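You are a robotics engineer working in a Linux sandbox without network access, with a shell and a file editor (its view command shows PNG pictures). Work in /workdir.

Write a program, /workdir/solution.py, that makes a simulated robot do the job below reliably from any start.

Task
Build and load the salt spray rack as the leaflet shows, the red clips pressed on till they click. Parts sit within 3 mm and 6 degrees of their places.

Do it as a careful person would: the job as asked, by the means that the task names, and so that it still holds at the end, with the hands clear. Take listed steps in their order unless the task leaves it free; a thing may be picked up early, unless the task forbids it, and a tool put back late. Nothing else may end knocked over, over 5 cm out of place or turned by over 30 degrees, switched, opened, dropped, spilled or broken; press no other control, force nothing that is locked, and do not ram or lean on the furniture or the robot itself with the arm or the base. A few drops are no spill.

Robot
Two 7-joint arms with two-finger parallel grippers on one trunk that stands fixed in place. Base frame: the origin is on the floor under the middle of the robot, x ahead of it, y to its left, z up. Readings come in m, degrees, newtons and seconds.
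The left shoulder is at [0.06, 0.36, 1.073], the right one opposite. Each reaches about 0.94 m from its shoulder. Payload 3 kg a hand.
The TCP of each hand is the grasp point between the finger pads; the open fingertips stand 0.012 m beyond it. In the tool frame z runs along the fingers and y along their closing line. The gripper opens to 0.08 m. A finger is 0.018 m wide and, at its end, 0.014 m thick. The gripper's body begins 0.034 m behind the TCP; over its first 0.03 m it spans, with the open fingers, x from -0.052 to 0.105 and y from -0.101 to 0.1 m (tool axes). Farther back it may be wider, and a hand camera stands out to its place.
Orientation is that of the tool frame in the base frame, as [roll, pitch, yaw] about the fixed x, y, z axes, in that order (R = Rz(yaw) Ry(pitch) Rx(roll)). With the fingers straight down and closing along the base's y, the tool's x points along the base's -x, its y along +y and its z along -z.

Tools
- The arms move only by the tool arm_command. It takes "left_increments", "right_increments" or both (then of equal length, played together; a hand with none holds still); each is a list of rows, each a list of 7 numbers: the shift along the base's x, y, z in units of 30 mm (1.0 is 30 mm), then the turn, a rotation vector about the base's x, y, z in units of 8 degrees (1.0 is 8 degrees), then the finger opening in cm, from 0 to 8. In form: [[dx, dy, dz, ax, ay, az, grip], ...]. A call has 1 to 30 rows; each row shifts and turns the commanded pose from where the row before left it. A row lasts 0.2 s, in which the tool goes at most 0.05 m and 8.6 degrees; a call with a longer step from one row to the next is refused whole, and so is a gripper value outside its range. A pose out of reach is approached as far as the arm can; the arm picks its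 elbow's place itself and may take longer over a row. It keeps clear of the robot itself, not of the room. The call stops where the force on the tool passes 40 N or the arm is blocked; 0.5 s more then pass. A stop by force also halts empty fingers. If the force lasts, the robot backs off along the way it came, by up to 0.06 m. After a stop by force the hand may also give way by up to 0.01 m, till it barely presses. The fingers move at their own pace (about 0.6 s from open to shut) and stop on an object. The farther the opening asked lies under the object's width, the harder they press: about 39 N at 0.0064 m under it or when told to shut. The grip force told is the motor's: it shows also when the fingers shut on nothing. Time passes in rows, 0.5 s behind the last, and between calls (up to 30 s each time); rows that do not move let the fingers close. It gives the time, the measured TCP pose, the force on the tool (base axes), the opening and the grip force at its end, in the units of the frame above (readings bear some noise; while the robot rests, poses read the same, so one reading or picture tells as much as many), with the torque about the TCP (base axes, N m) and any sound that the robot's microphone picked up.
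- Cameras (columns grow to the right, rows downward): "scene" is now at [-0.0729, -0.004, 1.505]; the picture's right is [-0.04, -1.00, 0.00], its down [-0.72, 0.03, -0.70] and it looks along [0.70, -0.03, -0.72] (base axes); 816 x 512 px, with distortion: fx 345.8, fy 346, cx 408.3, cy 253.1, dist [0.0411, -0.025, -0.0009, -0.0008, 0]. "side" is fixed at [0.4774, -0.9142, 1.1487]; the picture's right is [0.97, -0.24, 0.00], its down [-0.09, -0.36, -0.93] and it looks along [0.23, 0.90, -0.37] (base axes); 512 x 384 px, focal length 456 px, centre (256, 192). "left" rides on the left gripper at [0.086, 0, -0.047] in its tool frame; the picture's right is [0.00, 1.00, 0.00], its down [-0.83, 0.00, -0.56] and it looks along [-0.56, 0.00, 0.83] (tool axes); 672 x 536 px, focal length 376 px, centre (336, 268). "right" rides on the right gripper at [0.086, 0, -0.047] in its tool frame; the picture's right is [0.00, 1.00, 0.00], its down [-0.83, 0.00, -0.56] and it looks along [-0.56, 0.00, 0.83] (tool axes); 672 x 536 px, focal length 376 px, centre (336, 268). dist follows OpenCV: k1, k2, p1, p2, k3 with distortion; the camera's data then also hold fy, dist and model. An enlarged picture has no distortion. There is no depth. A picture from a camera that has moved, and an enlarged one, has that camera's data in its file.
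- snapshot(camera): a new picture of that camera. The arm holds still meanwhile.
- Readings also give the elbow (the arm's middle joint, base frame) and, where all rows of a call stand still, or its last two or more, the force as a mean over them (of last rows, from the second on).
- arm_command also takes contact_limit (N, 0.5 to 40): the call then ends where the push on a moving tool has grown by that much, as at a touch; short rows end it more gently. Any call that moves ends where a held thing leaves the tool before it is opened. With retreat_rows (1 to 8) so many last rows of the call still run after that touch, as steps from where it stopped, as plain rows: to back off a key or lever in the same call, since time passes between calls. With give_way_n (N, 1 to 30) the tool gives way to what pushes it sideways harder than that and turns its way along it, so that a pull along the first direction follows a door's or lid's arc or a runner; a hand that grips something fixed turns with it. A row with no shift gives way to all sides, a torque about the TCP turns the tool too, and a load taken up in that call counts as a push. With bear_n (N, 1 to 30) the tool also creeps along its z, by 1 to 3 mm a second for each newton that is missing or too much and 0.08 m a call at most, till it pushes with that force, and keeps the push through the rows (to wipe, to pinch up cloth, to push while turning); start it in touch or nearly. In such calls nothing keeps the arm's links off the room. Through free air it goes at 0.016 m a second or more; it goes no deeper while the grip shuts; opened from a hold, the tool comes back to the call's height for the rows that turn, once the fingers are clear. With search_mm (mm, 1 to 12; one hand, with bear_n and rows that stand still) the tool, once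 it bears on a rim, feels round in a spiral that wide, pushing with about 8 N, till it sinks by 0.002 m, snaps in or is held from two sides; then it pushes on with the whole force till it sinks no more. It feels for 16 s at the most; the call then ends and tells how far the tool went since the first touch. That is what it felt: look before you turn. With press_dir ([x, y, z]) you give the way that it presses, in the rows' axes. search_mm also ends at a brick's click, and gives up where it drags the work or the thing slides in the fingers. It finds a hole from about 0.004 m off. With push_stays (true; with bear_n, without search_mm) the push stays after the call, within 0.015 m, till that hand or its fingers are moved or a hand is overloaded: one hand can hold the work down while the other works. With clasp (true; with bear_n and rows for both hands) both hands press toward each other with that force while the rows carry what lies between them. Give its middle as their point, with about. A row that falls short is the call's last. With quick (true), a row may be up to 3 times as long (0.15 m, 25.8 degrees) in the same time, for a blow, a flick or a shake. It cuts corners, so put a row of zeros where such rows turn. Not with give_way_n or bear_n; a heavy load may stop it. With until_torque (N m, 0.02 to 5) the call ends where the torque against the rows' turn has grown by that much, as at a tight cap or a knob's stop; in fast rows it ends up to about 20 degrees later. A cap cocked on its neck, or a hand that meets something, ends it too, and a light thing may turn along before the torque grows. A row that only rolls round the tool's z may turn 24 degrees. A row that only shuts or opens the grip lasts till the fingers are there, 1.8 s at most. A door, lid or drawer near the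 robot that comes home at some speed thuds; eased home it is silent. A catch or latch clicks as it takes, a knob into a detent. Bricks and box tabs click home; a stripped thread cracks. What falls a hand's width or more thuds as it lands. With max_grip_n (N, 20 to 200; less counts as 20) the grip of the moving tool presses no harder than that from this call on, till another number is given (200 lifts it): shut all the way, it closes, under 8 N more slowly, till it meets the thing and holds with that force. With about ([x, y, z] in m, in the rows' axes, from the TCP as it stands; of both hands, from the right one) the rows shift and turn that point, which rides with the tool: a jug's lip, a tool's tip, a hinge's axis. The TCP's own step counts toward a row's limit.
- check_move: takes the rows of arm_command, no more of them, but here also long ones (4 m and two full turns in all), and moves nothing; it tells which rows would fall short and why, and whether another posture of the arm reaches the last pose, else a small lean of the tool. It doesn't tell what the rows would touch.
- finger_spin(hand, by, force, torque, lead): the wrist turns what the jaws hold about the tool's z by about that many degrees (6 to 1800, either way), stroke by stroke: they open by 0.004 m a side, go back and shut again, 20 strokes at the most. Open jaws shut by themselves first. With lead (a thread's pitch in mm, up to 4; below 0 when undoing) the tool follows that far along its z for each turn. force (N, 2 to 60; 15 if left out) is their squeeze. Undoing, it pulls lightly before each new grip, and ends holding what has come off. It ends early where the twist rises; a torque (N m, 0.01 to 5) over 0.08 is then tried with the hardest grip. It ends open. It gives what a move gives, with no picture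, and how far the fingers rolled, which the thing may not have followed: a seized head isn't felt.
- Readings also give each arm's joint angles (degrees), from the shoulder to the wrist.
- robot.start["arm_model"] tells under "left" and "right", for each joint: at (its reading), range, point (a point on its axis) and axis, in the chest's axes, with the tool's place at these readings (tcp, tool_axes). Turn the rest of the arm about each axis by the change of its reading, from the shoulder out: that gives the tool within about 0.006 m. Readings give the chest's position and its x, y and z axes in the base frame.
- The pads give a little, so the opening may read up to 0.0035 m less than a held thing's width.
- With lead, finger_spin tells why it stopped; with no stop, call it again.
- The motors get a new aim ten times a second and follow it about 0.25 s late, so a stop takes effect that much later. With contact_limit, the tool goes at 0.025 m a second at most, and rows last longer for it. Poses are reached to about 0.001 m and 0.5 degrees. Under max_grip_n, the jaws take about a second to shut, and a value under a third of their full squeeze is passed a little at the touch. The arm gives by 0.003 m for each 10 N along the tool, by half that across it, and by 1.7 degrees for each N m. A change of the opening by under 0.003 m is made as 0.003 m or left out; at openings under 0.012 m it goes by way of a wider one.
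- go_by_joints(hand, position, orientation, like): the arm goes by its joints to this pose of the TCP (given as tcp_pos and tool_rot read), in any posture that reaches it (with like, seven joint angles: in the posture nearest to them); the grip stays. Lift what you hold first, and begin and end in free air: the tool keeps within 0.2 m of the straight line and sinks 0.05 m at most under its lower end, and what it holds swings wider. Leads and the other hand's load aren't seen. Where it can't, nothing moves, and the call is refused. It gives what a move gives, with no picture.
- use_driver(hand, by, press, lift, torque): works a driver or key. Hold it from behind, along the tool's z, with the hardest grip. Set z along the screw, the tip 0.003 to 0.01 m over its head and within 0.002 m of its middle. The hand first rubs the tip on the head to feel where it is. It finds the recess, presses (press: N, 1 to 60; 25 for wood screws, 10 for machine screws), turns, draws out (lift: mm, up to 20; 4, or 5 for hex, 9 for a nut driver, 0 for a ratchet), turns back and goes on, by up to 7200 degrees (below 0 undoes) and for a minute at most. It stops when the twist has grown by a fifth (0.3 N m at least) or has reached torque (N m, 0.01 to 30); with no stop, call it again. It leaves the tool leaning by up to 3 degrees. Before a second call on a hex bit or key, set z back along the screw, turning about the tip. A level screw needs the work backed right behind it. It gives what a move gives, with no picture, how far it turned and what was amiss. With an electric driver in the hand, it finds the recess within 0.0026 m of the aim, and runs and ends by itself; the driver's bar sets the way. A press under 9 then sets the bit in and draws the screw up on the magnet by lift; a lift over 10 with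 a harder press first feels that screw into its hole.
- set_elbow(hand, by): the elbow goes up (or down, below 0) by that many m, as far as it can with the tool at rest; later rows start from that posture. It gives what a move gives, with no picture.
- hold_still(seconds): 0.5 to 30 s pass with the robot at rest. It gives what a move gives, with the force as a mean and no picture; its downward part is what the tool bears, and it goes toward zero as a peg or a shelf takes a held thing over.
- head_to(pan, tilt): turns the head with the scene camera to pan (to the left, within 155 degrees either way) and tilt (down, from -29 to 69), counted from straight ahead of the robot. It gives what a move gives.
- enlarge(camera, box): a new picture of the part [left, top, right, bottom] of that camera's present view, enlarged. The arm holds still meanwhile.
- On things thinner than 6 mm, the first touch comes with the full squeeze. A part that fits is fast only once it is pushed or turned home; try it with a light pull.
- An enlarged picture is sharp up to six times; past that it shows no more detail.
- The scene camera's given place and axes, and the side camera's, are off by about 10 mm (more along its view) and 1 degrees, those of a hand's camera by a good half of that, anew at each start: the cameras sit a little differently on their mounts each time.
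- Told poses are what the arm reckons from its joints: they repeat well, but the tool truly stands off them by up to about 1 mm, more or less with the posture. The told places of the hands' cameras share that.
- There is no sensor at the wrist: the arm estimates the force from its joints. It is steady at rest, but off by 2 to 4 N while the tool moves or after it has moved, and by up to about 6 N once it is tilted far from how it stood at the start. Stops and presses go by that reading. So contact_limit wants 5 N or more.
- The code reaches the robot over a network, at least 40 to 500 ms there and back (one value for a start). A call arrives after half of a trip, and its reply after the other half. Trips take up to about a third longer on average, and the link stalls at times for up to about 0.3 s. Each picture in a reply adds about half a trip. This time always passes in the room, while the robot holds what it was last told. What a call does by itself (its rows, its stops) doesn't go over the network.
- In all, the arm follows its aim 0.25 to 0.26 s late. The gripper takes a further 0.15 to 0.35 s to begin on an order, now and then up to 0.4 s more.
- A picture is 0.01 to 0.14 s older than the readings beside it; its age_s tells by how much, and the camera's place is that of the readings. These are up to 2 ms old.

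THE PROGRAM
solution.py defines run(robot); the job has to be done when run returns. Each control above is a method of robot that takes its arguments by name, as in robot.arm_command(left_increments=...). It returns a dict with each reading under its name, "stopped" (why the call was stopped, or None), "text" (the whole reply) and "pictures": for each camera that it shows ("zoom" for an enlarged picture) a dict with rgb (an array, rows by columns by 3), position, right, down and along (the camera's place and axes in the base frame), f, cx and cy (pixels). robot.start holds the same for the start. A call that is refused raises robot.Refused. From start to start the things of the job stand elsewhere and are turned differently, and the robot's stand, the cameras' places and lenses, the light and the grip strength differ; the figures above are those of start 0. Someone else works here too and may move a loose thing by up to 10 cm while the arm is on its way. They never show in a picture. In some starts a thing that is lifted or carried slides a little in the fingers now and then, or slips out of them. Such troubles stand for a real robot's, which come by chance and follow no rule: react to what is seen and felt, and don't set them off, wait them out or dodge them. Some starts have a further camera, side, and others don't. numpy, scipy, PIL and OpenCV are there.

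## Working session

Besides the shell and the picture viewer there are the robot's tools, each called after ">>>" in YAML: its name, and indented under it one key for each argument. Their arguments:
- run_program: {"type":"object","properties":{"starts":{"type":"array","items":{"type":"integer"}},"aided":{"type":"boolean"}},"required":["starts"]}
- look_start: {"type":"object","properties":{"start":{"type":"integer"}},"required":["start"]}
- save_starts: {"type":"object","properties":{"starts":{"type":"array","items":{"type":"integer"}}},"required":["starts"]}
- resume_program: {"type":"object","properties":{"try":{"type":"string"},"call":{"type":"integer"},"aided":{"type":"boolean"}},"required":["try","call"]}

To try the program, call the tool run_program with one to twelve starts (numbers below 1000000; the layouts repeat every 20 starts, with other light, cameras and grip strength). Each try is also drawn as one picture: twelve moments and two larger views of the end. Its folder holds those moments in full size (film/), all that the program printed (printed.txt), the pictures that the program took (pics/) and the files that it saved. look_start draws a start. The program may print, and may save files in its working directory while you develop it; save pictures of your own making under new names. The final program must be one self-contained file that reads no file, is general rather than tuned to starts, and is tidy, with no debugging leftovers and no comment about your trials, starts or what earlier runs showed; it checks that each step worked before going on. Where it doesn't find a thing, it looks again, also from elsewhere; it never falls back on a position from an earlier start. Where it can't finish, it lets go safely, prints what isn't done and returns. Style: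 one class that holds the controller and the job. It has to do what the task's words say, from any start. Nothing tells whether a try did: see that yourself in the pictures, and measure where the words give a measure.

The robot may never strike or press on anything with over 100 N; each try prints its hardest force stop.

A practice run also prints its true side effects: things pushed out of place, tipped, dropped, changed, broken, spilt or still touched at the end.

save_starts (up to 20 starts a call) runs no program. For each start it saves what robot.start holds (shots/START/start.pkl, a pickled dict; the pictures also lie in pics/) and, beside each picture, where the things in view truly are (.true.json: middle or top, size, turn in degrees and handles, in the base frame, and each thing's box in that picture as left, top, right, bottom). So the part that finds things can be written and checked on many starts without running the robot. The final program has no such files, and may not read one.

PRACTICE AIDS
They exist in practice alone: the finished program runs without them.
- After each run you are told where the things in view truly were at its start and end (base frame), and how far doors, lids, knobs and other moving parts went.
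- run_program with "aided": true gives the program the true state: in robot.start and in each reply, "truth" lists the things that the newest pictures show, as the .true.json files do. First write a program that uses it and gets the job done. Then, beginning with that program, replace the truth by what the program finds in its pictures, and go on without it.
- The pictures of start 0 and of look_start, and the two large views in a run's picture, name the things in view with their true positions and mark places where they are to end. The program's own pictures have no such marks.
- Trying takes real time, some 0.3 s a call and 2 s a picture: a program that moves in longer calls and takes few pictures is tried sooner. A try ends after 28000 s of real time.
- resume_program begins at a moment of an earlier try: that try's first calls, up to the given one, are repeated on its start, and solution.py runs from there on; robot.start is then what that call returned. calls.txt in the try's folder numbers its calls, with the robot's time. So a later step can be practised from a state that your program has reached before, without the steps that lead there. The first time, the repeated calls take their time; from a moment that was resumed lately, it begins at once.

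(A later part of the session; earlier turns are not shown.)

```bash
cd /workdir && cat src/h_plan.py
```

```text
# ---------------------------------------------------------------------------------------------
# Planning: which hand and which grip take a part from where it lies to its seat
# ---------------------------------------------------------------------------------------------

WIDE_OPEN = 0.08
REGRIP_COST = 6


def make_room(things, bench):
    heights = height_map(things, bench)
    return Record(tight=widened(heights, 2), loose=widened(heights, 7), wide=widened(heights, 22))


def ways(kind, grips, gives, up):
    """The tool poses and costs, by twin, give and grip, of all ways to put a hand on a part."""
    square = kind.twins[:, None, None] @ grips.tools
    pads, (roll, swing) = pose((square @ PAD)[..., :3, 3]), gives.T[:, :, None]
    tools = pads @ turn(up, swing) @ turn(unit(np.cross(square[..., :3, 1], up)), roll) @ inverse(pads) @ square
    costs = grips.costs + (roll / 5) ** 2 + np.where(swing != 0, 6 + np.abs(swing) / 4, 0)
    return tools, np.broadcast_to(costs, tools.shape[:3])


def squared(where, grip):
    """A part's pose in the tool's frame once the closing pads have turned and centred it for a grip."""
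    closing, pads = where[:3, :3] @ grip[:3, 1], PAD[:3, 3]
    square = PAD @ turn(unit(np.cross(closing, Y)), np.arccos(min(closing[1], 1)) / DEG) @ inverse(PAD) @ where
    return pose(Y * (pads - (square @ grip @ PAD)[:3, 3])) @ square


def lift_needed(room, tools, openings):
    """How much higher the hand has to be to keep clear of things, and to keep well clear."""
    fingers, palm = carry(tools, finger_points(openings)), carry(tools, PALM_POINTS)
    return (np.maximum(0.7 * MM - headroom(room.tight, fingers), 4 * MM - headroom(room.loose, palm)),
            np.maximum(-headroom(room.loose, fingers), 10 * MM - headroom(room.wide, palm)))


def least_openings(form, axes, tools, widths):
    """How wide the fingers must open to come straight down over a part (infinite if they cannot)."""
    alone, openings = pose((0.8, 0, 0), axes), np.full(len(tools), np.inf)
    room = make_room([Record(shape=form, pose=alone)], -1)
    for extra in np.array([8, 12, 17, 24, 32, 44]) * MM:
        left = np.flatnonzero(np.isinf(openings) & (widths + extra <= WIDE_OPEN))
        left = left[lift_needed(room, alone @ tools[left], widths[left] + extra - 1.5 * MM)[0] <= 0]
        openings[left] = widths[left] + extra
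    return openings


def rate(arm, room, kind, grips, gives, places, lift):
    """All ways in which a hand has the room and the reach to hold a part at one of some places,
    if need be staying higher by up to lift. The places differ by a shift and a turn about z."""
    tools, costs = ways(kind, grips, gives, places[0][2, :3])
    lean = np.arccos(np.clip(-(places[0] @ tools)[..., 2, 2], -1, 1)) / DEG
    twin, give, grip = np.nonzero(lean < 68)
    tools, costs = tools[twin, give, grip], (costs + (lean / 35) ** 2)[twin, give, grip]
    place, way = np.nonzero(norm(carry(places[:, None] @ tools, -0.207 * Z) - arm.points[0]) < 0.81)
    openings, near = np.full(len(tools), np.inf), np.unique(way)
    openings[near] = least_openings(kind.shape, places[0][:3, :3], tools[near], grips.widths[grip[near]])
    place, way = (a[np.isfinite(openings[way])] for a in (place, way))
    needed, wanted = lift_needed(room, places[place] @ tools[way], openings[way])
    place, way, needed, wanted = (a[needed <= lift] for a in (place, way, needed.clip(0), wanted))
    at, cost = pose(np.outer(needed, Z)) @ places[place] @ tools[way], costs[way]
    if len(way):
        joints, strain = solve_arm(arm, at)
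        spare = headroom(room.wide, wrist_points(arm, joints))
        cost = cost + strain + np.sqrt(needed / MM) + 1.5 * (wanted > needed + 2 * MM) \
            + np.where(spare > 5 * MM, 2 * np.exp(-spare.clip(0) / 0.02), np.inf)
    return Record(cost=cost, tool=at, place=place, twin=twin[way], give=gives[give[way]], grip=grip[way],
                  opening=openings[way], lift=needed)


def cheapest(options, whim, extra=0):
    """The best one of some rated ways, or None. With some whim, a nearly best one will do."""
    costs = options.cost + extra
    if not np.isfinite(costs).any():
        return None
    best = (costs + whim * RANDOM.random(len(costs))).argmin()
    return Record(**{**{key: values[best] for key, values in vars(options).items()}, "cost": costs[best]})


def least_by(groups, count, costs):
    least = np.full(count, np.inf)
    np.minimum.at(least, groups, costs)
    return least


def rate_taking(arm, room, thing):
    """The ways to take a part. One that swings the part round needs room for that."""
    kind = thing.kind
    options = rate(arm, room, kind, kind.grips, kind.gives, thing.pose[None], 5 * MM)
    for i in np.flatnonzero(np.isfinite(options.cost) & (options.give[:, 1] != 0)):
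        pivot = pose((options.tool[i] @ PAD)[:3, 3])
        swept = pivot @ turn(Z, options.give[i, 1] * np.linspace(0.25, 1, 4)) @ inverse(pivot) @ thing.pose
        points = carry(swept, kind.shape.skin[:150])
        blocked = ground(room.tight, points) - points[..., 2]
        options.cost[i] += 60 * (blocked > 1.5 * MM).mean(1).max() + (np.inf if blocked.max() > 15 * MM else 0)
    return options


def rate_seating(arm, room, kind, grips, seat):
    return rate(arm, room, kind, grips, kind.gives[np.abs(kind.gives).max(1) < 5], seat[None], kind.drop)


def rate_parking(arm, room, kind, grips, lot):
    return rate(arm, room, kind, grips, kind.gives[:1], lot.places, lot.drop)


def parking_lots(kind, room, base):
    """Free places on the front of the bench to put a part down, in groups that lie alike."""
    form, lots = kind.shape, []
    spots = np.array(list(product(range(-525, 526, 35), (-175, -150, -130, -90, -50), [0])))[:, (1, 0, 2)] * MM
    yaws = np.arange(0, 360, 30)
    for rest, cost in zip(kind.rests, kind.rest_costs):
        lying = rest @ pose(-(form.low + form.high) / 2)
        lying[2, 3] -= lowest(form, lying)
        alike = (np.abs((lying @ kind.twins)[:, 2, :3] - lying[2, :3]).max(1) < 0.01).sum()
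        places = pose(spots) @ turn(Z, yaws[yaws < 360 / alike])[:, None] @ lying
        points = carry(places, form.edges.at[::5])
        free = (ground(room.wide, carry(base, points)).max(-1) < base[2, 3] + MM) & (points[..., 0].min(-1) > -0.2)
        middle = np.abs(spots[:, 1]) < 0.2
        chosen = [some_of(row[ok & where], count) for row, ok in zip(places, free)
                  for where, count in ((middle, 5), (~middle, 4))]
        if sum(map(len, chosen)) and np.isfinite(cost):
            lots.append(Record(places=base @ np.concatenate(chosen), cost=cost + REGRIP_COST,
                               drop=5 * MM if lying[2, 3] < 12 * MM else 0.5 * MM))
    return lots


def some_of(items, count):
    return items[np.unique(np.linspace(0, len(items) - 1, min(count, len(items))).astype(int))]


def onward_costs(arms, room, kind, seat, lots):
    """For each hand and grip, what it costs to get a part to its seat from there, by way of some
    lots if need be; without a seat, to one of the lots. Notes the same for the lots' places."""
    count, onward = len(kind.grips.costs), {}
    for hand in HANDS:
        onward[hand] = np.full(count, np.inf)
        if seat is not None:
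            options = rate_seating(arms[hand], room, kind, kind.grips, seat)
            onward[hand] = least_by(options.grip, count, options.cost)
    holds = [(lot, hand, rate_parking(arms[hand], room, kind, kind.grips, lot)) for lot in lots for hand in HANDS]
    for lot in lots:
        lot.onward = np.full(len(lot.places), lot.cost if seat is None else np.inf)
    for _ in range(4):
        for lot, hand, hold in holds:
            lot.onward = np.minimum(lot.onward, lot.cost + least_by(hold.place, len(lot.places), hold.cost + onward[hand][hold.grip]))
        for lot, hand, hold in holds:
            onward[hand] = np.minimum(onward[hand], least_by(hold.grip, count, hold.cost + lot.onward[hold.place]))
    return onward


def plan_taking(arms, others, base, thing, seat, whim):
    """The hand and the grip with which to start a part toward its seat, or None."""
    room = make_room(others, base[2, 3])
    taking = {hand: rate_taking(arms[hand], room, thing) for hand in HANDS}
    for relay in (False, True):
        onward = onward_costs(arms, room, thing.kind, seat, parking_lots(thing.kind, room, base) if relay else [])
        moves = [Record(hand=hand, thing=thing, **vars(best)) for hand in HANDS
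                 if (best := cheapest(taking[hand], whim, onward[hand][taking[hand].grip]))]
        move = min(moves, key=lambda m: m.cost, default=None)
        if move and move.cost < 2 * REGRIP_COST:
            break
    return move


def plan_putting(arms, others, base, held, seat, whim):
    """Where and how to put down a held part: in its seat, or at a place on its way there. Or None."""
    room, kind, arm = make_room(others, base[2, 3]), held.thing.kind, arms[held.hand]
    grip = Record(tools=inverse(held.pose)[None], widths=np.array([held.width]), costs=np.zeros(1))
    moves = []
    if seat is not None and (best := cheapest(rate_seating(arm, room, kind, grip, seat), whim)):
        moves.append(Record(seated=True, goal=seat, **vars(best)))
    if not moves or moves[0].cost > 2 * REGRIP_COST:
        lots = parking_lots(kind, room, base)
        onward_costs(arms, room, kind, seat, lots)
        for lot in lots:
            options = rate_parking(arm, room, kind, grip, lot)
            if best := cheapest(options, whim, np.minimum(lot.onward, 99 + lot.cost)[options.place]):
                moves.append(Record(seated=False, goal=lot.places[best.place], **vars(best)))
    return min(moves, key=lambda m: m.cost, default=None)
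```

```bash
cd /workdir && sed -n 1,370p src/k_robot.py
```

```text
# ---------------------------------------------------------------------------------------------
# The controller and the job
# ---------------------------------------------------------------------------------------------

BENCH_HEIGHT = 0.74
SURE, LIKELY = 0.62, 0.52
AT_EASE = turn(Z, -60) @ DOWN
ARM_STIFFNESS = 1500
ROW_UNITS = np.repeat([0.03, 8 * DEG], 3)


class Setback(Exception):
    """A move did not work out, and may be tried again."""


class Stuck(Exception):
    """The job cannot go on."""


def errors(shift, spin):
    """Expected errors in mm and degrees, as a slack for a fit."""
    return np.r_[np.multiply(shift, MM), np.multiply(spin, DEG)]


def raised(where, height, axis=Z):
    return pose(axis * height) @ where


def is_in_place(kind, where, meant):
    middle, spin = (kind.shape.low + kind.shape.high) / 2, between(meant, where)[3:]
    spin = np.cross(spin, meant[:3, 2]) if kind.twins is ROUND else spin
    return norm(carry(where, middle) - carry(meant, middle)) < 2.6 * MM and norm(spin) < 4.5 * DEG


class RackBuilder:
    def __init__(self, robot):
        self.robot, self.state = robot, robot.start
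        chest = pose(self.state["chest position"], np.array(self.state["chest axes"]).T)
        self.arms = {hand: make_arm(self.state["arm_model"][hand], chest) for hand in HANDS}
        self.sizes = {name: np.array(p["rgb"].shape[1::-1]) for name, p in self.state["pictures"].items()}
        self.lenses = {hand: Record(pose=np.eye(4), grey=np.full(3, 150.0), f=self.state["pictures"][hand]["f"])
                       for hand in HANDS}
        self.offsets = {hand: np.zeros(6) for hand in HANDS}
        self.jaws = {hand: WIDE_OPEN for hand in HANDS}
        self.things, self.base, self.bench = [], None, BENCH_HEIGHT
        self.held, self.working, self.sounds, self.whim = None, None, "", 0
        self.last_seen, self.mirages, self.doubts = {}, [], []

    # -- Readings and motion --------------------------------------------------------------------

    def told(self, hand):
        axes = Rotation.from_euler("xyz", self.state[hand + "_tool_rot"], degrees=True).as_matrix()
        return pose(self.state[hand + "_tcp_pos"], axes)

    def tool(self, hand):
        """The tool's pose, in agreement with the last picture of its camera."""
        return nudged(self.told(hand), self.offsets[hand])

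    def joints(self, hand):
        return np.array(self.state[hand + "_joint angles"]) * DEG

    def opening(self, hand):
        return self.state[hand + "_opening"]

    def force(self, hand):
        return np.array(self.state[hand + "_wrist_force"])

    def drive(self, hand, tools, openings=None, **options):
        """Takes a hand through some poses, one a row. Tells whether nothing stopped it."""
        openings = [self.jaws[hand]] * len(tools) if openings is None else openings
        for first in range(0, len(tools), 30):
            chunk = np.array(tools[first:first + 30])
            steps = between(np.r_[[self.tool(hand)], chunk[:-1]], chunk) / ROW_UNITS
            steps /= np.maximum(1, np.maximum(norm(steps[:, :3]) / 1.6, norm(steps[:, 3:]) / 1.05))[:, None]
            rows = np.c_[steps, 100 * np.array(openings[first:first + 30])].round(6).tolist()
            self.state = self.robot.arm_command(**{hand + "_increments": rows}, **options)
            self.sounds += str(self.state.get("heard", ""))
            if self.state["stopped"]:
                return False
        return True

    def line(self, start, goal, step):
        """Poses along a straight line, a step apart at most."""
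        way = between(start, goal)
        count = int(max(norm(way[:3]) / step, norm(way[3:]) / (7.5 * DEG))) + 1
        return [nudged(start, way * (i + 1) / count) for i in range(count)]

    def slide(self, hand, goal, step, **options):
        return self.drive(hand, self.line(self.tool(hand), goal, step) + [goal], **options)

    def set_jaws(self, hand, opening, **options):
        self.jaws[hand] = opening
        self.drive(hand, [self.tool(hand)], **options)

    def twist_to(self, hand, tools, joints):
        """The turn about the vertical that gets a hand to some poses within its last joint's range."""
        change = lean_and_twist(tools)[1] - lean_and_twist(self.tool(hand))[1]
        by_joint = self.arms[hand].twist_sign * (joints[..., 6] - self.joints(hand)[6])
        return change + 2 * np.pi * np.round((by_joint - change) / (2 * np.pi))

    def hand_points(self, hand, opening):
        """Points of a hand and of what it holds, in its tool frame."""
        points = np.r_[PALM_POINTS, finger_points(self.opening(hand)), finger_points(opening)]
        if self.held and self.held.hand == hand:
            points = np.r_[points, carry(self.held.pose, sparse(self.held.thing.shape.edges.at, 8 * MM))]
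        return points

    def others(self, thing=None):
        """All known things but one, and but the one that is held."""
        return [t for t in self.things if t is not thing and not (self.held and t is self.held.thing)]

    def route(self, hand, goal, opening):
        """Poses that lead from over a hand's place to over a goal, clear of all on the bench."""
        arm, start, points = self.arms[hand], self.tool(hand), self.hand_points(hand, opening)
        heights = np.maximum(widened(height_map(self.others(), self.bench), 25), self.bench + 0.05)
        (lean, twist), end_lean = lean_and_twist(start), lean_and_twist(goal)[0]
        change = self.twist_to(hand, goal, solve_arm(arm, goal[None])[0][0])
        shift = goal[:3, 3] - start[:3, 3]
        count = int(max(norm(shift) / 0.03, (abs(change) + norm(end_lean - lean)) / (8 * DEG))) + 2
        t = np.linspace(0, 1, count + 1)[:, None]
        routes = []
        for pull in (0, 0.03, 0.07, 0.12, 0.2):
            at = start[:3, 3] + t * shift
            at += pull * np.sin(np.pi * t) * unit((arm.points[0] - at) * (1, 1, 0))
            route = tool_pose(at, lean + t * (end_lean - lean), twist + t[:, 0] * change)
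            floor = at[:, 2] + 0.02 - headroom(heights, carry(route, points))
            floor = ndimage.maximum_filter1d(np.maximum(floor, at[:, 2]), 3)
            route[:, 2, 3] = (floor - 0.015 * np.abs(np.subtract.outer(*[np.arange(count + 1)] * 2))).max(1)
            routes.append((np.isinf(solve_arm(arm, route[1:-1])[1]).sum(), route))
            if not routes[-1][0]:
                break
        return min(routes, key=lambda r: r[0])[1]

    def cross(self, hand, goal, opening=None):
        """Takes a hand straight up, across, where its fingers go to an opening, and straight down."""
        before, after = self.jaws[hand], self.jaws[hand] if opening is None else opening
        route = self.route(hand, goal, after)
        up = self.line(self.tool(hand), route[0], 0.03)
        across = [p for a, b in zip(route, route[1:]) for p in self.line(a, b, 0.04)]
        across += across[-1:] * ((6 if after != before else 0) - len(across))
        rest = across + self.line(route[-1], goal, 0.013) + [goal] * 2
        self.jaws[hand] = after
        if not self.drive(hand, up + rest, [before] * len(up) + [after] * len(rest)):
            raise Setback("the hand was stopped on its way")
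        if norm(between(self.tool(hand), goal)[:3]) > 3 * MM:
            self.slide(hand, goal, 0.01)

    def travel(self, hand, goal, opening=None):
        """Takes a hand to a goal, with the other one out of the way and the elbow up."""
        if self.working != hand or abs(self.joints(hand)[2]) > 75 * DEG:
            self.withdraw(self.working or HANDS[hand == "left"])
            self.working = hand
            self.unwind(hand)
        self.cross(hand, goal, opening)

    def withdraw(self, hand):
        self.working, shoulder = hand, self.arms[hand].points[0]
        self.cross(hand, pose(shoulder + (0.36, 0.25 * shoulder[1], 0)) @ AT_EASE)

    def unwind(self, hand):
        """Brings an arm forward, high over the bench, in its easiest posture."""
        ready = pose(self.arms[hand].points[0] + (0.57, 0, -0.06)) @ AT_EASE
        with suppress(self.robot.Refused):
            self.state = self.robot.go_by_joints(
                hand=hand, position=ready[:3, 3].tolist(),
                orientation=Rotation.from_matrix(ready[:3, :3]).as_euler("xyz", degrees=True).tolist(),
                like=(solve_arm(self.arms[hand], ready[None])[0][0] / DEG).tolist())

    # -- Looking --------------------------------------------------------------------------------

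    def look(self, hand, points=None):
        """A view through a hand's camera, enlarged on some points if any are given."""
        lens, size = self.lenses[hand], self.sizes[hand]
        frame = np.r_[0, 0, size]
        if points is not None:
            whole = Record(camera=self.tool(hand) @ CAMERA @ lens.pose, f=lens.f, centre=size / 2)
            pixels = project(whole, points)[0].clip(0, size)
            half = size / 2 * np.clip(((np.ptp(pixels, axis=0) + 90) / size).max(), 0.35, 1)
            middle = np.clip((pixels.min(0) + pixels.max(0)) / 2, half, size - half)
            frame = np.r_[middle - half, middle + half].round().astype(int)
        view = make_view(self.robot.enlarge(camera=hand, box=frame.tolist())["pictures"]["zoom"], lens)
        self.offsets[hand] = between(self.told(hand), view.told @ inverse(CAMERA))
        view.fingers = [Record(shape=FINGER, pose=self.tool(hand) @ p) for p in finger_poses(self.opening(hand))]
        return view

    def viewpoints(self, hand, aim, distance, count, twist_apart=0):
        """Tool poses that show a point from well spread directions, in a handy order."""
        around, slope, roll = np.array(list(product(range(0, 360, 30), (8, 22, 36), range(0, 360, 30)))).T
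        around = around + RANDOM.uniform(0, 30)
        eyes = pose(aim) @ turn(Z, around) @ turn(Y, slope) @ turn(Z, roll) @ pose(Z * distance) @ DOWN
        tools = eyes @ inverse(CAMERA)
        joints, cost = solve_arm(self.arms[hand], tools)
        twist = self.twist_to(hand, tools, joints) / DEG
        cost = cost + (norm(lean_and_twist(tools)[0]) / (35 * DEG)) ** 2 + np.abs(twist) / 150
        heights = widened(height_map(self.others(), self.bench + 0.06), 25)
        cost[headroom(heights, carry(tools, self.hand_points(hand, WIDE_OPEN))) < 0.02] = np.inf
        chosen = []
        while len(chosen) < count and np.isfinite(cost.min()):
            chosen.append(cost.argmin())
            apart = norm(eyes[:, :3, 2] - eyes[chosen[-1], :3, 2]) / DEG
            cost = cost + 8 * np.exp(-(apart / 28) ** 2) + twist_apart * np.exp(-((twist - twist[chosen[-1]]) / 60) ** 2)
        chosen.sort(key=lambda i: twist[i])
        return tools[chosen[::-1] if chosen and abs(twist[chosen[-1]]) < abs(twist[chosen[0]]) else chosen]

    def look_around(self, hand, aim, distance, count, points=None, twist_apart=0):
        views = []
        for tool in self.viewpoints(hand, aim, distance, count, twist_apart):
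            self.travel(hand, tool, WIDE_OPEN)
            views.append(self.look(hand, points))
        return views

    def nearer_hand(self, point):
        return min(HANDS, key=lambda hand: norm(self.arms[hand].points[0] - point) - 0.03 * (hand == self.working))

    # -- Finding things -------------------------------------------------------------------------

    def find_mat(self):
        """Roughly where the green mat lies, from the head's camera."""
        for pan in (None, 0, 40, -40):
            if pan is not None:
                self.state = self.robot.head_to(pan=pan, tilt=45)
            picture = self.robot.enlarge(camera="scene", box=[0, 0, *self.sizes["scene"].tolist()])["pictures"]["zoom"]
            view = make_view(picture, Record(pose=np.eye(4), grey=np.median(picture["rgb"].reshape(-1, 3), 0)))
            pixels = np.argwhere(ndimage.binary_opening(tint(view, "green") > 0.5, iterations=2))[:, ::-1]
            rays = np.c_[(pixels - view.centre) / view.f, np.ones(len(pixels))] @ view.camera[:3, :3].T
            points = view.camera[:3, 3] + rays * (self.bench - view.camera[2, 3]) / rays[:, 2:].clip(max=-0.1)
            if len(points) > 300:
                points = points[norm(points - np.median(points, 0)) < 0.4]
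                return np.percentile(points, (1, 99), 0).mean(0)
        raise Stuck("the mat is not in sight")

    def calibrate(self, hand, aim):
        """Views the base from all round, to learn its pose and how the hand's camera truly sits.
        Returns the base, the views, and the view of the finger pads."""
        lens = self.lenses[hand]
        for _ in range(3):
            views = self.look_around(hand, aim, 0.32, 4, twist_apart=6)
            guess = best_guess([clues(v, "grey", [], 4) for v in views], RACK_BASE, aim, self.bench)
            trials = []
            for ahead in (0, -12, 12):
                base, lens.pose = Record(kind=RACK_BASE, shape=BASE, pose=guess, seat=None), at_mm(0, 0, ahead)
                for view in views:
                    view.sway.pose, view.camera = np.eye(4), view.told @ lens.pose
                adjust(views, [base], (12, 8, 5, 3, 2, 1.3))
                trials.append((support(views, BASE, base.pose), base, lens.pose))
            _, base, lens.pose = max(trials, key=lambda trial: trial[0])
            pads = pad_view(views)
            adjust(views, [base], (4, 3, 2, 1.3, 1), [pads])
            if support(views, BASE, base.pose) > 0.58:
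                plate = carry(base.pose, box((10, 70), 100, (PLATE, PLATE)) * MM)
                lens.grey = np.median(np.concatenate([pick(v.rgb, project(v, plate)[0]) for v in views]), 0)
                return base, views, pads
            lens.pose = np.eye(4)
        raise Stuck("the base is not in sight")

    def side_of(self, hand):
        return carry(self.base.pose, (-0.03, 0.31 if hand == "left" else -0.31, 0))

    def survey(self):
        """Finds the base, calibrates both cameras on it, and finds all that stands around it."""
        aim, views, pad_views = self.find_mat(), [], []
        self.things = [Record(shape=shape([unseen]), pose=pose(aim), seat=None)
                       for unseen in (box((170, 450), 700, (0, 270)), box(600, 1200, (0, 80)))]
        for hand in HANDS:
            self.base, near, pads = self.calibrate(hand, aim)
            aim, self.bench = self.base.pose[:3, 3], self.base.pose[2, 3]
            views += near + self.look_around(hand, self.side_of(hand), 0.38, 4)
            pad_views.append(pads)
        self.things = [self.base]
        for kind in BOARDS:
            self.find_fixture(kind, views)
        adjust(views, self.things, (5, 3, 2, 1.3, 1), pad_views)
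        self.bench = self.base.pose[2, 3]
        for kind in CLUTTER:
            self.find_fixture(kind, views)
        self.find_parts(PARTS, views)
        for kind in PARTS:
            if self.missing(kind):
                self.search(kind)

    def search(self, kind):
        """Looks for the missing parts of a kind: where one was last seen, then all over the bench."""
        aims = [self.side_of("left"), self.side_of("right"), self.base.pose[:3, 3]]
        aims = [(aim, 0.34, 4) for aim in (aims if any(kind is k for k in FRAME_PARTS) else aims[1:] + aims[:1])]
        if kind.name in self.last_seen:
            aim = np.r_[self.last_seen.pop(kind.name)[:2], self.bench + 0.02]
            aims = [(aim, 0.27, 3)] + sorted(aims, key=lambda a: norm(a[0] - aim))
        for aim, distance, count in aims:
            self.find_parts([kind], self.look_around(self.nearer_hand(aim), aim, distance, count))
            if not self.missing(kind):
                return

    def forget(self, thing, spot):
        self.things = [t for t in self.things if t is not thing]
        self.last_seen[thing.kind.name] = spot

    def of_kind(self, kind):
        return [t for t in self.things if t.kind is kind]

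    def loose(self, kind=None):
        return [t for t in self.others() if t.seat is None and not t.kind.fixture and (kind is None or t.kind is kind)]

    def seated(self):
        return [t for t in self.things if t.seat is not None]

    def find_fixture(self, kind, views):
        """Searches some views for a board, or for one of the things that stand around."""
        evidence = [clues(v, kind.colour, [t for t in self.things if t.kind.blocks_view], 4) for v in views]
        score, best = 0, None
        for spot in islice(self.hot_spots(evidence, 0.012, 0.1), 9):
            where = best_guess(evidence, kind, spot, self.bench)
            where = fit(views, kind.shape, where, 8 * MM, slack=LEVEL * 0.03 + 1e-4)[0]
            if (gaps(carry(where, kind.shape.skin), self.things, 0.01) < 5 * MM).mean() < 0.4:
                score, best = max((score, best), (sum(likeness(evidence, kind.shape, where[None]))[0], where),
                                  key=lambda found: found[0])
            if score > kind.sure:
                break
        if score > 0.75 * kind.sure:
            self.add(kind, best)

    def find_parts(self, kinds, views):
        """Searches some views for the parts of some kinds that are not known yet."""
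        views, before = [without(v, self.things) for v in views], len(self.things)
        for kind in kinds:
            doubtful, known = [], len(self.things)
            for score, where in self.candidates(kind, views):
                doubtful.append((score, where))
                if score > SURE:
                    self.add(kind, where)
            for score, where in sorted(doubtful, key=lambda d: -d[0]):
                if score > LIKELY and self.missing(kind) and self.is_free(kind, where, self.mirages):
                    self.add(kind, where)
            views = [without(v, self.things[known:]) for v in views]
        self.sort_finishes([t for t in self.things[before:] if t.shape is BOLT], views)

    def sort_finishes(self, bolts, views):
        """Deals the finishes out among some bolts by their colours."""
        kinds, shares = [bolt.kind for bolt in bolts], {}
        for kind in {k.name: k for k in kinds}.values():
            evidence = [clues(v, kind.colour, [], 1) for v in views]
            shares[kind.name] = likeness(evidence, BOLT, np.array([b.pose for b in bolts]))[0]
        if bolts:
            for kind, i in zip(kinds, linear_sum_assignment([-shares[k.name] for k in kinds])[1]):
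                bolts[i].kind = kind

    def missing(self, kind):
        return kind.count - len(self.of_kind(kind))

    def is_free(self, kind, where, mirages=()):
        """Whether no known part already fills the room that a new one would take."""
        parts = [t for t in [*self.things, *mirages] if not t.kind.fixture]
        return (gaps(carry(where, kind.shape.skin), parts, 2 * MM) < MM).mean() < 0.3

    def add(self, kind, where):
        if not kind.fixture:
            where = settled(kind, where, height_map([t for t in self.things if t.kind.fixture], self.bench))
        self.things.append(Record(kind=kind, shape=kind.shape, pose=where, seat=None))

    def hot_spots(self, evidence, step, apart):
        """Yields the places over the bench where the views agree best on a colour, outside known things."""
        cells = np.moveaxis(np.mgrid[-0.33:0.27:step, -0.66:0.66:step, 0.006:0.112:1.4 * step], 0, -1)
        grid = carry(self.base.pose, cells)
        heat = heat_map(evidence, grid)
        while heat.max() > 0.002:
            spot = grid.reshape(-1, 3)[heat.argmax()]
            known = gaps(spot, self.things, 0.01) < 3 * MM and step < 0.01
            heat[norm((grid - spot) * (1, 1, known)) < (0.012 if known else apart)] = 0
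            if not known:
```

```bash
cd /workdir && sed -n 371,710p src/k_robot.py; cat src/z_run.py
```

```text
                yield spot

    def candidates(self, kind, views):
        """Yields scored poses for a missing part: from the boards' places for it, then from the pictures."""
        if not self.missing(kind):
            return
        evidence = [clues(v, kind.colour, [t for t in self.things if t.kind.blocks_view], 1) for v in views]
        guesses = [t.pose @ home for k, board, home in HOMES for t in self.things if k is kind and t.shape is board]
        if len(kind.twins) > 4:
            floor = np.moveaxis(np.mgrid[-0.33:0.27:0.003, -0.66:0.66:0.003, 0:0.009:0.008], 0, -1)
            guesses = standing_guesses(evidence, kind.shape, carry(self.base.pose, floor))
        spots = islice(self.hot_spots(evidence, 0.006, 0.022), 14)
        for spot, guess in chain(((g[:3, 3], g) for g in guesses), ((s, None) for s in spots)):
            near = [c for c in evidence
                    if in_frame(c.view, project(c.view, spot)[0]) and norm(c.view.camera[:3, 3] - spot) < 0.55]
            if guess is None:
                guess = best_guess(near, kind, spot, self.bench)
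            where, share = polish([c.view for c in near], kind, guess, self.things)
            if self.is_free(kind, where):
                yield share + min(likeness(near, kind.shape, where[None])[0][0] - 0.4, 0), where
            if not self.missing(kind):
                return

    # -- Close looks ----------------------------------------------------------------------------

    def confirm(self, hand, thing):
        """Measures a part from the hand over it, and forgets it if it is not there."""
        view, others = self.look(hand, carry(thing.pose, thing.shape.corners)), self.others(thing)
        where, share = fit([view], thing.shape, thing.pose, 3 * MM, others, errors((2, 2, 0.3), (1, 1, 4)),
                           pose(middle_of(thing)))
        self.note("confirm", thing, view, where, share)
        if share < 0.58:
            self.mirages.append(thing)
            self.forget(thing, thing.pose[:3, 3])
            raise Setback(f"the {thing.kind.name} is not where it was")
        thing.pose = where

    def has_lost_hold(self):
        return self.opening(self.held.hand) < self.held.width - 5 * MM

    def measure_held(self, view, *alternatives):
        """Measures how the held part sits between the pads. Tells whether it has slid there."""
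        held, others = self.held, self.others()
        if self.has_lost_hold():
            raise Setback(f"the {held.thing.kind.name} slipped out")
        tool, form = self.tool(held.hand), held.thing.shape
        pads, before = tool @ PAD, held.pose
        where, share = max((fit([view], form, tool @ p, 3 * MM, others, errors((0.2, 0.2, 0.2), (1, 2, 1)), pads)
                            for p in (before, *alternatives)), key=lambda f: f[1])
        if share < 0.75:
            slips = [pose(a * d * 6 * MM) for a in (X, Z) for d in (-1, 1)] + list(turn(Y, [0, -10, 10, -25, 25]))
            fits = [fit([view], form, pads @ slip @ inverse(PAD) @ before, 5 * MM, others,
                        errors((2, 0.3, 2), (1, 6, 1)), pads) for slip in slips]
            where, share = max([(where, share + 0.1), *fits], key=lambda f: f[1])
        self.note("held", held.thing, view, where, share, tool @ before)
        held.pose = inverse(tool) @ where
        return norm(carry(held.pose, form.corners) - carry(before, form.corners)).max() > 4 * MM

    def measure_rack(self, views, extra=()):
        """Measures the base again, and moves along all that sits on it."""
        where, share = fit(views, BASE, self.base.pose, 3 * MM, [*self.others(self.base), *extra],
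                           errors((1.5, 1.5, 0.5), (0.15, 0.15, 0.5)))
        self.note("base", self.base, views[0], where, share)
        change, self.base.pose = where @ inverse(self.base.pose), where
        for thing in self.seated():
            thing.pose = change @ thing.pose

    def hosts(self, kind, seat):
        points = carry(self.base.pose @ seat, kind.shape.edges.at)
        return [t for t in self.seated() if t.kind is kind.host and gaps(points, [t], 0.01).min() < 4 * MM]

    def seat_pose(self, kind, seat):
        """Where a seat truly is: it goes along with the parts that it is in."""
        if seat is None:
            return None
        where, shifts = self.base.pose @ seat, []
        for host in self.hosts(kind, seat):
            meant = self.base.pose @ host.seat
            mouth = carry(inverse(meant) @ where, kind.depth * Z).clip(host.shape.low, host.shape.high)
            shifts.append((carry(host.pose, mouth) - carry(meant, mouth)) * (1, 1, 0))
        return pose(np.mean(shifts, 0)) @ where if shifts else where

    def measure_seat(self, view, seat):
        """Measures the rack under the held part."""
        kind = self.held.thing.kind
        held = Record(shape=kind.shape, pose=self.tool(self.held.hand) @ self.held.pose)
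        self.measure_rack([view], [held])
        for host in self.hosts(kind, seat):
            where, share = fit([view], host.shape, host.pose, 2 * MM, self.others(host) + [held],
                               errors((0.5, 0.5, 0.2), (0.3, 0.3, 0.3)))
            self.note("host", host, view, where, share)
            host.pose = where

    def verify(self, thing, seat, views):
        """Measures a part at its seat. If it is not in place, it counts as loose or as lost."""
        meant, form, others = self.base.pose @ seat, thing.shape, self.others(thing)
        fits = [fit(views, form, thing.pose, 1.4 * MM, others, errors((0.2, 0.2, 0.1), (0.5, 0.5, 0.5))),
                fit(views, form, meant, 2.5 * MM, others, errors((0.3, 0.3, 0.1), (2, 2, 2))),
                fit(views, form, meant, 5 * MM, others, errors((0.7, 0.7, 3), (3, 3, 8)))]
        thing.pose, share = max(fits, key=lambda f: f[1] + 0.08 * is_in_place(thing.kind, f[0], meant))
        self.note("sits", thing, views[0], thing.pose, share, meant)
        thing.seat = seat if share > 0.5 and is_in_place(thing.kind, thing.pose, meant) else None
        if share <= 0.5:
            self.forget(thing, thing.pose[:3, 3])

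    def note(self, *args):
        pass

    # -- Moving parts ---------------------------------------------------------------------------

    def rise_over(self, thing, tool, opening):
        """How far a hand at a part has to rise for its fingers to be well over it."""
        top = carry(thing.pose, thing.shape.corners)[:, 2].max()
        return max(0.03, top + 0.015 - carry(tool, finger_points(opening))[:, 2].min())

    def take(self, move):
        """Grips a part as planned and lifts it."""
        hand, thing, kind = move.hand, move.thing, move.thing.kind
        grip, rise = inverse(thing.pose) @ move.tool, self.rise_over(thing, move.tool, move.opening)
        self.travel(hand, raised(move.tool, rise), move.opening)
        self.confirm(hand, thing)
        goal = thing.pose @ grip
        self.drive(hand, self.line(self.tool(hand), raised(goal, rise - 8 * MM), 0.01)
                   + self.line(raised(goal, rise - 8 * MM), goal, 4 * MM) + [goal], contact_limit=7)
        if norm(between(self.tool(hand), goal)[:3]) > 2.5 * MM:
            self.forget(thing, thing.pose[:3, 3])
            raise Setback(f"the fingers met something beside the {kind.name}")
        self.set_jaws(hand, 0, max_grip_n=kind.squeeze)
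        width, start = kind.grips.widths[move.grip], self.tool(hand)
        if not width - 4.5 * MM < self.opening(hand) < width + 3.5 * MM:
            self.set_jaws(hand, move.opening)
            self.forget(thing, thing.pose[:3, 3])
            raise Setback(f"the fingers did not close well on the {kind.name}")
        as_it_lay, pinch = inverse(start) @ thing.pose, kind.twins[move.twin] @ kind.grips.tools[move.grip]
        self.held = Record(hand=hand, thing=thing, seat=move.seat, width=width, pose=squared(as_it_lay, pinch),
                           origin=Record(tool=start, opening=move.opening))
        clear = raised(start, 0.05)
        if not self.drive(hand, self.line(start, raised(start, 0.02), 5 * MM)
                          + self.line(raised(start, 0.02), clear, 0.015) + [clear] * 2):
            raise Setback(f"the {kind.name} did not come up")
        self.measure_held(self.look(hand), *[as_it_lay] * bool(move.give[0]))

    def put(self):
        """Puts the held part into its seat, or else down on its way there."""
        held = self.held
        move = plan_putting(self.arms, self.others(), self.base.pose, held,
                            self.seat_pose(held.thing.kind, held.seat), self.whim)
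        self.note("put", move)
        if move is None:
            self.put_back()
            raise Setback(f"the {held.thing.kind.name} could go nowhere in that grip")
        (self.insert if move.seated else self.park)(move)

    def put_back(self):
        """Puts the held part down where it was taken."""
        hand, origin = self.held.hand, self.held.origin
        self.travel(hand, raised(origin.tool, 0.03))
        self.slide(hand, origin.tool, 2.5 * MM, contact_limit=6)
        self.let_go(origin.opening)

    def let_go(self, opening, axis=Z):
        """Opens the fingers and draws them off the part."""
        hand, thing = self.held.hand, self.held.thing
        thing.pose, self.held = self.tool(hand) @ self.held.pose, None
        self.set_jaws(hand, opening)
        self.slide(hand, raised(self.tool(hand), self.rise_over(thing, self.tool(hand), opening), axis), 0.012)

    def park(self, move):
        """Puts the held part down on the bench."""
        held, hand = self.held, self.held.hand
        where = move.tool @ held.pose
        self.travel(hand, raised(move.tool, 0.02))
        if self.measure_held(self.look(hand)):
            raise Setback(f"the {held.thing.kind.name} slid in the fingers")
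        goal = where @ inverse(held.pose)
        self.slide(hand, goal, 2.5 * MM, contact_limit=6)
        if self.tool(hand)[2, 3] > goal[2, 3] + 6 * MM or self.has_lost_hold():
            raise Setback(f"the {held.thing.kind.name} did not get down to the bench")
        self.let_go(move.opening)
        held.thing.pose = move.goal

    def insert(self, move):
        """Puts the held part into its seat, and checks it there."""
        held, hand, thing, kind = self.held, self.held.hand, self.held.thing, self.held.thing.kind
        relation, axis = inverse(move.goal) @ move.tool @ held.pose, move.goal[:3, 2]
        rise, leeway = kind.depth - move.lift + 0.012, (4.5 if kind is CLIPS else 2.5) * MM
        self.travel(hand, raised(move.tool, rise, axis))
        view = self.look(hand)
        if self.measure_held(view):
            raise Setback(f"the {kind.name} slid in the fingers")
        self.measure_seat(view, held.seat)
        goal = self.seat_pose(kind, held.seat) @ relation @ inverse(held.pose)
        self.slide(hand, raised(goal, rise - 8 * MM, axis), 2 * MM)
        self.sounds, unloaded = "", self.force(hand)
        self.slide(hand, goal, 2.5 * MM, contact_limit=10)
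        self.note("inserted", between(goal, self.tool(hand))[:3] @ axis, between(self.tool(hand), goal))
        if between(goal, self.tool(hand))[:3] @ axis > leeway and not self.has_lost_hold():
            self.drive(hand, [self.tool(hand)] * 2, bear_n=9, search_mm=4, press_dir=(-axis).tolist())
            self.note("inserted", between(goal, self.tool(hand))[:3] @ axis, between(self.tool(hand), goal))
        if between(goal, self.tool(hand))[:3] @ axis > leeway and not self.clicked() or self.has_lost_hold():
            self.slide(hand, raised(goal, rise + 0.01, axis), 5 * MM)
            raise Setback(f"the {kind.name} did not go in")
        if kind is CLIPS:
            self.press(hand)
        self.relax(hand, axis, unloaded)
        self.let_go(move.opening, axis)
        if kind is CLIPS and not self.clicked():
            self.press_with_tips(hand, thing)
        view = self.look(hand)
        self.measure_rack([view])
        if kind is CLIPS and self.clicked():
            thing.seat, thing.pose = held.seat, self.base.pose @ held.seat
        else:
            self.verify(thing, held.seat, [view])
            if kind is CLIPS and thing.seat is not None:
                self.doubts.append("a clip is in place, but no click was heard")

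    def relax(self, hand, axis, unloaded):
        """Takes back what a hand still pushes along an axis."""
        push = (self.force(hand) - unloaded) @ axis
        if push > 4:
            self.slide(hand, raised(self.tool(hand), (push - 2) / ARM_STIFFNESS, axis), 4 * MM)

    def clicked(self):
        return "snap" in self.sounds or "click" in self.sounds

    def press(self, hand):
        """Presses straight down, harder each time, till there is a click."""
        for step, limit in ((2 * MM, dict(contact_limit=30)), (2 * MM, {}), (6 * MM, {})):
            if not self.clicked():
                self.slide(hand, raised(self.tool(hand), -0.04), step, **limit)

    def press_with_tips(self, hand, clip):
        """Presses on the middle of a clip with the shut fingers."""
        self.set_jaws(hand, 0)
        start, tips = self.tool(hand), carry(self.tool(hand), finger_points(0))
        tip = tips[tips[:, 2] < tips[:, 2].min() + MM].mean(0)
        self.slide(hand, pose(carry(clip.pose, (CLIP.high[2] + 3 * MM) * Z) - tip) @ start, 5 * MM)
        self.press(hand)
        self.slide(hand, raised(start, 0.02), 0.01)

    def recover(self):
        """Lifts the working hand, and gives up a part that it has lost."""
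        spot = self.tool(self.working)
        self.slide(self.working, raised(spot, 0.03), 0.01)
        if self.held and self.has_lost_hold():
            thing, self.held = self.held.thing, None
            self.forget(thing, spot[:3, 3])

    # -- The job --------------------------------------------------------------------------------

    def open_seats(self, step):
        return [(kind, seat) for kind, seat in step if not any(t.seat is seat for t in self.things)]

    def plan(self, thing, seat):
        """The way to take a part for a seat, or just to put it aside; or None."""
        move = plan_taking(self.arms, self.others(thing), self.base.pose, thing,
                           self.seat_pose(thing.kind, seat), self.whim)
        return move and Record(seat=seat, **vars(move))

    def is_on_base(self, thing):
        points = carry(inverse(self.base.pose) @ thing.pose, thing.shape.edges.at)
        return (np.abs(points[:, :2]) < BASE.high[:2]).all(1).any()

    def choose(self, seats):
        """Plans the next part to take: one that lies on the base, or the handiest for some seats."""
        for kind, _ in seats:
            if self.missing(kind) and not self.loose(kind):
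                self.search(kind)
        for kind in PARTS:
            if kind.name in self.last_seen:
                self.search(kind)
        for thing in filter(self.is_on_base, self.loose()):
            fitting = [seat for kind, seat in seats if kind is thing.kind]
            nearest = min(fitting, key=lambda s: norm(between(self.base.pose @ s, thing.pose)[:3]), default=None)
            if move := self.plan(thing, nearest):
                return move
        moves = []
        for kind, seat in seats:
            moves += filter(None, (self.plan(thing, seat) for thing in self.loose(kind)))
            if any(move.cost < 2 * REGRIP_COST for move in moves):
                break
        if not moves:
            raise Stuck(f"no {seats[0][0].name} can be found and taken")
        return min(moves, key=lambda move: move.cost)

    def do_step(self, step):
        """Fills the seats of one of the leaflet's steps."""
        self.whim = 0
        for _ in range(3 * len(step) + 12):
            if not self.open_seats(step):
                return
            try:
                if not self.held:
                    move = self.choose(self.open_seats(step))
                    self.note("take", move)
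                    self.take(move)
                self.put()
            except Setback as setback:
                self.note("setback", setback)
                self.whim += 1
                self.recover()
        if self.open_seats(step):
            raise Stuck(f"a {self.open_seats(step)[0][0].name} does not go into its place")

    def inspect(self):
        """Looks the loaded rack over. Tells whether all its load is still in place."""
        middle = carry(self.base.pose, 0.05 * Z)
        views = self.look_around(self.nearer_hand(middle), middle, 0.3, 3)
        self.measure_rack(views)
        for thing in self.seated():
            if not any(thing.kind is kind for kind in FRAME_PARTS):
                self.verify(thing, thing.seat, views)
        return not any(map(self.open_seats, STEPS))

    def build(self):
        self.survey()
        for _ in range(3):
            for step in STEPS:
                self.do_step(step)
            if self.inspect():
                return
        raise Stuck("the parts do not stay in their places")

    def finish(self):
        """Puts down what is still held, and takes the hands away."""
        with suppress(Setback):
            if self.held:
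                self.put_back()
        for hand in sorted(HANDS, key=lambda hand: hand != self.working):
            with suppress(Setback):
                self.withdraw(hand)

    def report(self):
        undone = [kind.name for step in STEPS for kind, _ in self.open_seats(step)]
        print("Not in place: " + ", ".join(undone) if undone else "All parts are in place.")
        for doubt in self.doubts:
            print("Trouble:", doubt)


def run(robot):
    builder = RackBuilder(robot)
    try:
        builder.build()
    except (Stuck, Setback, robot.Refused) as trouble:
        builder.doubts.append(str(trouble))
    builder.finish()
    builder.report()
```

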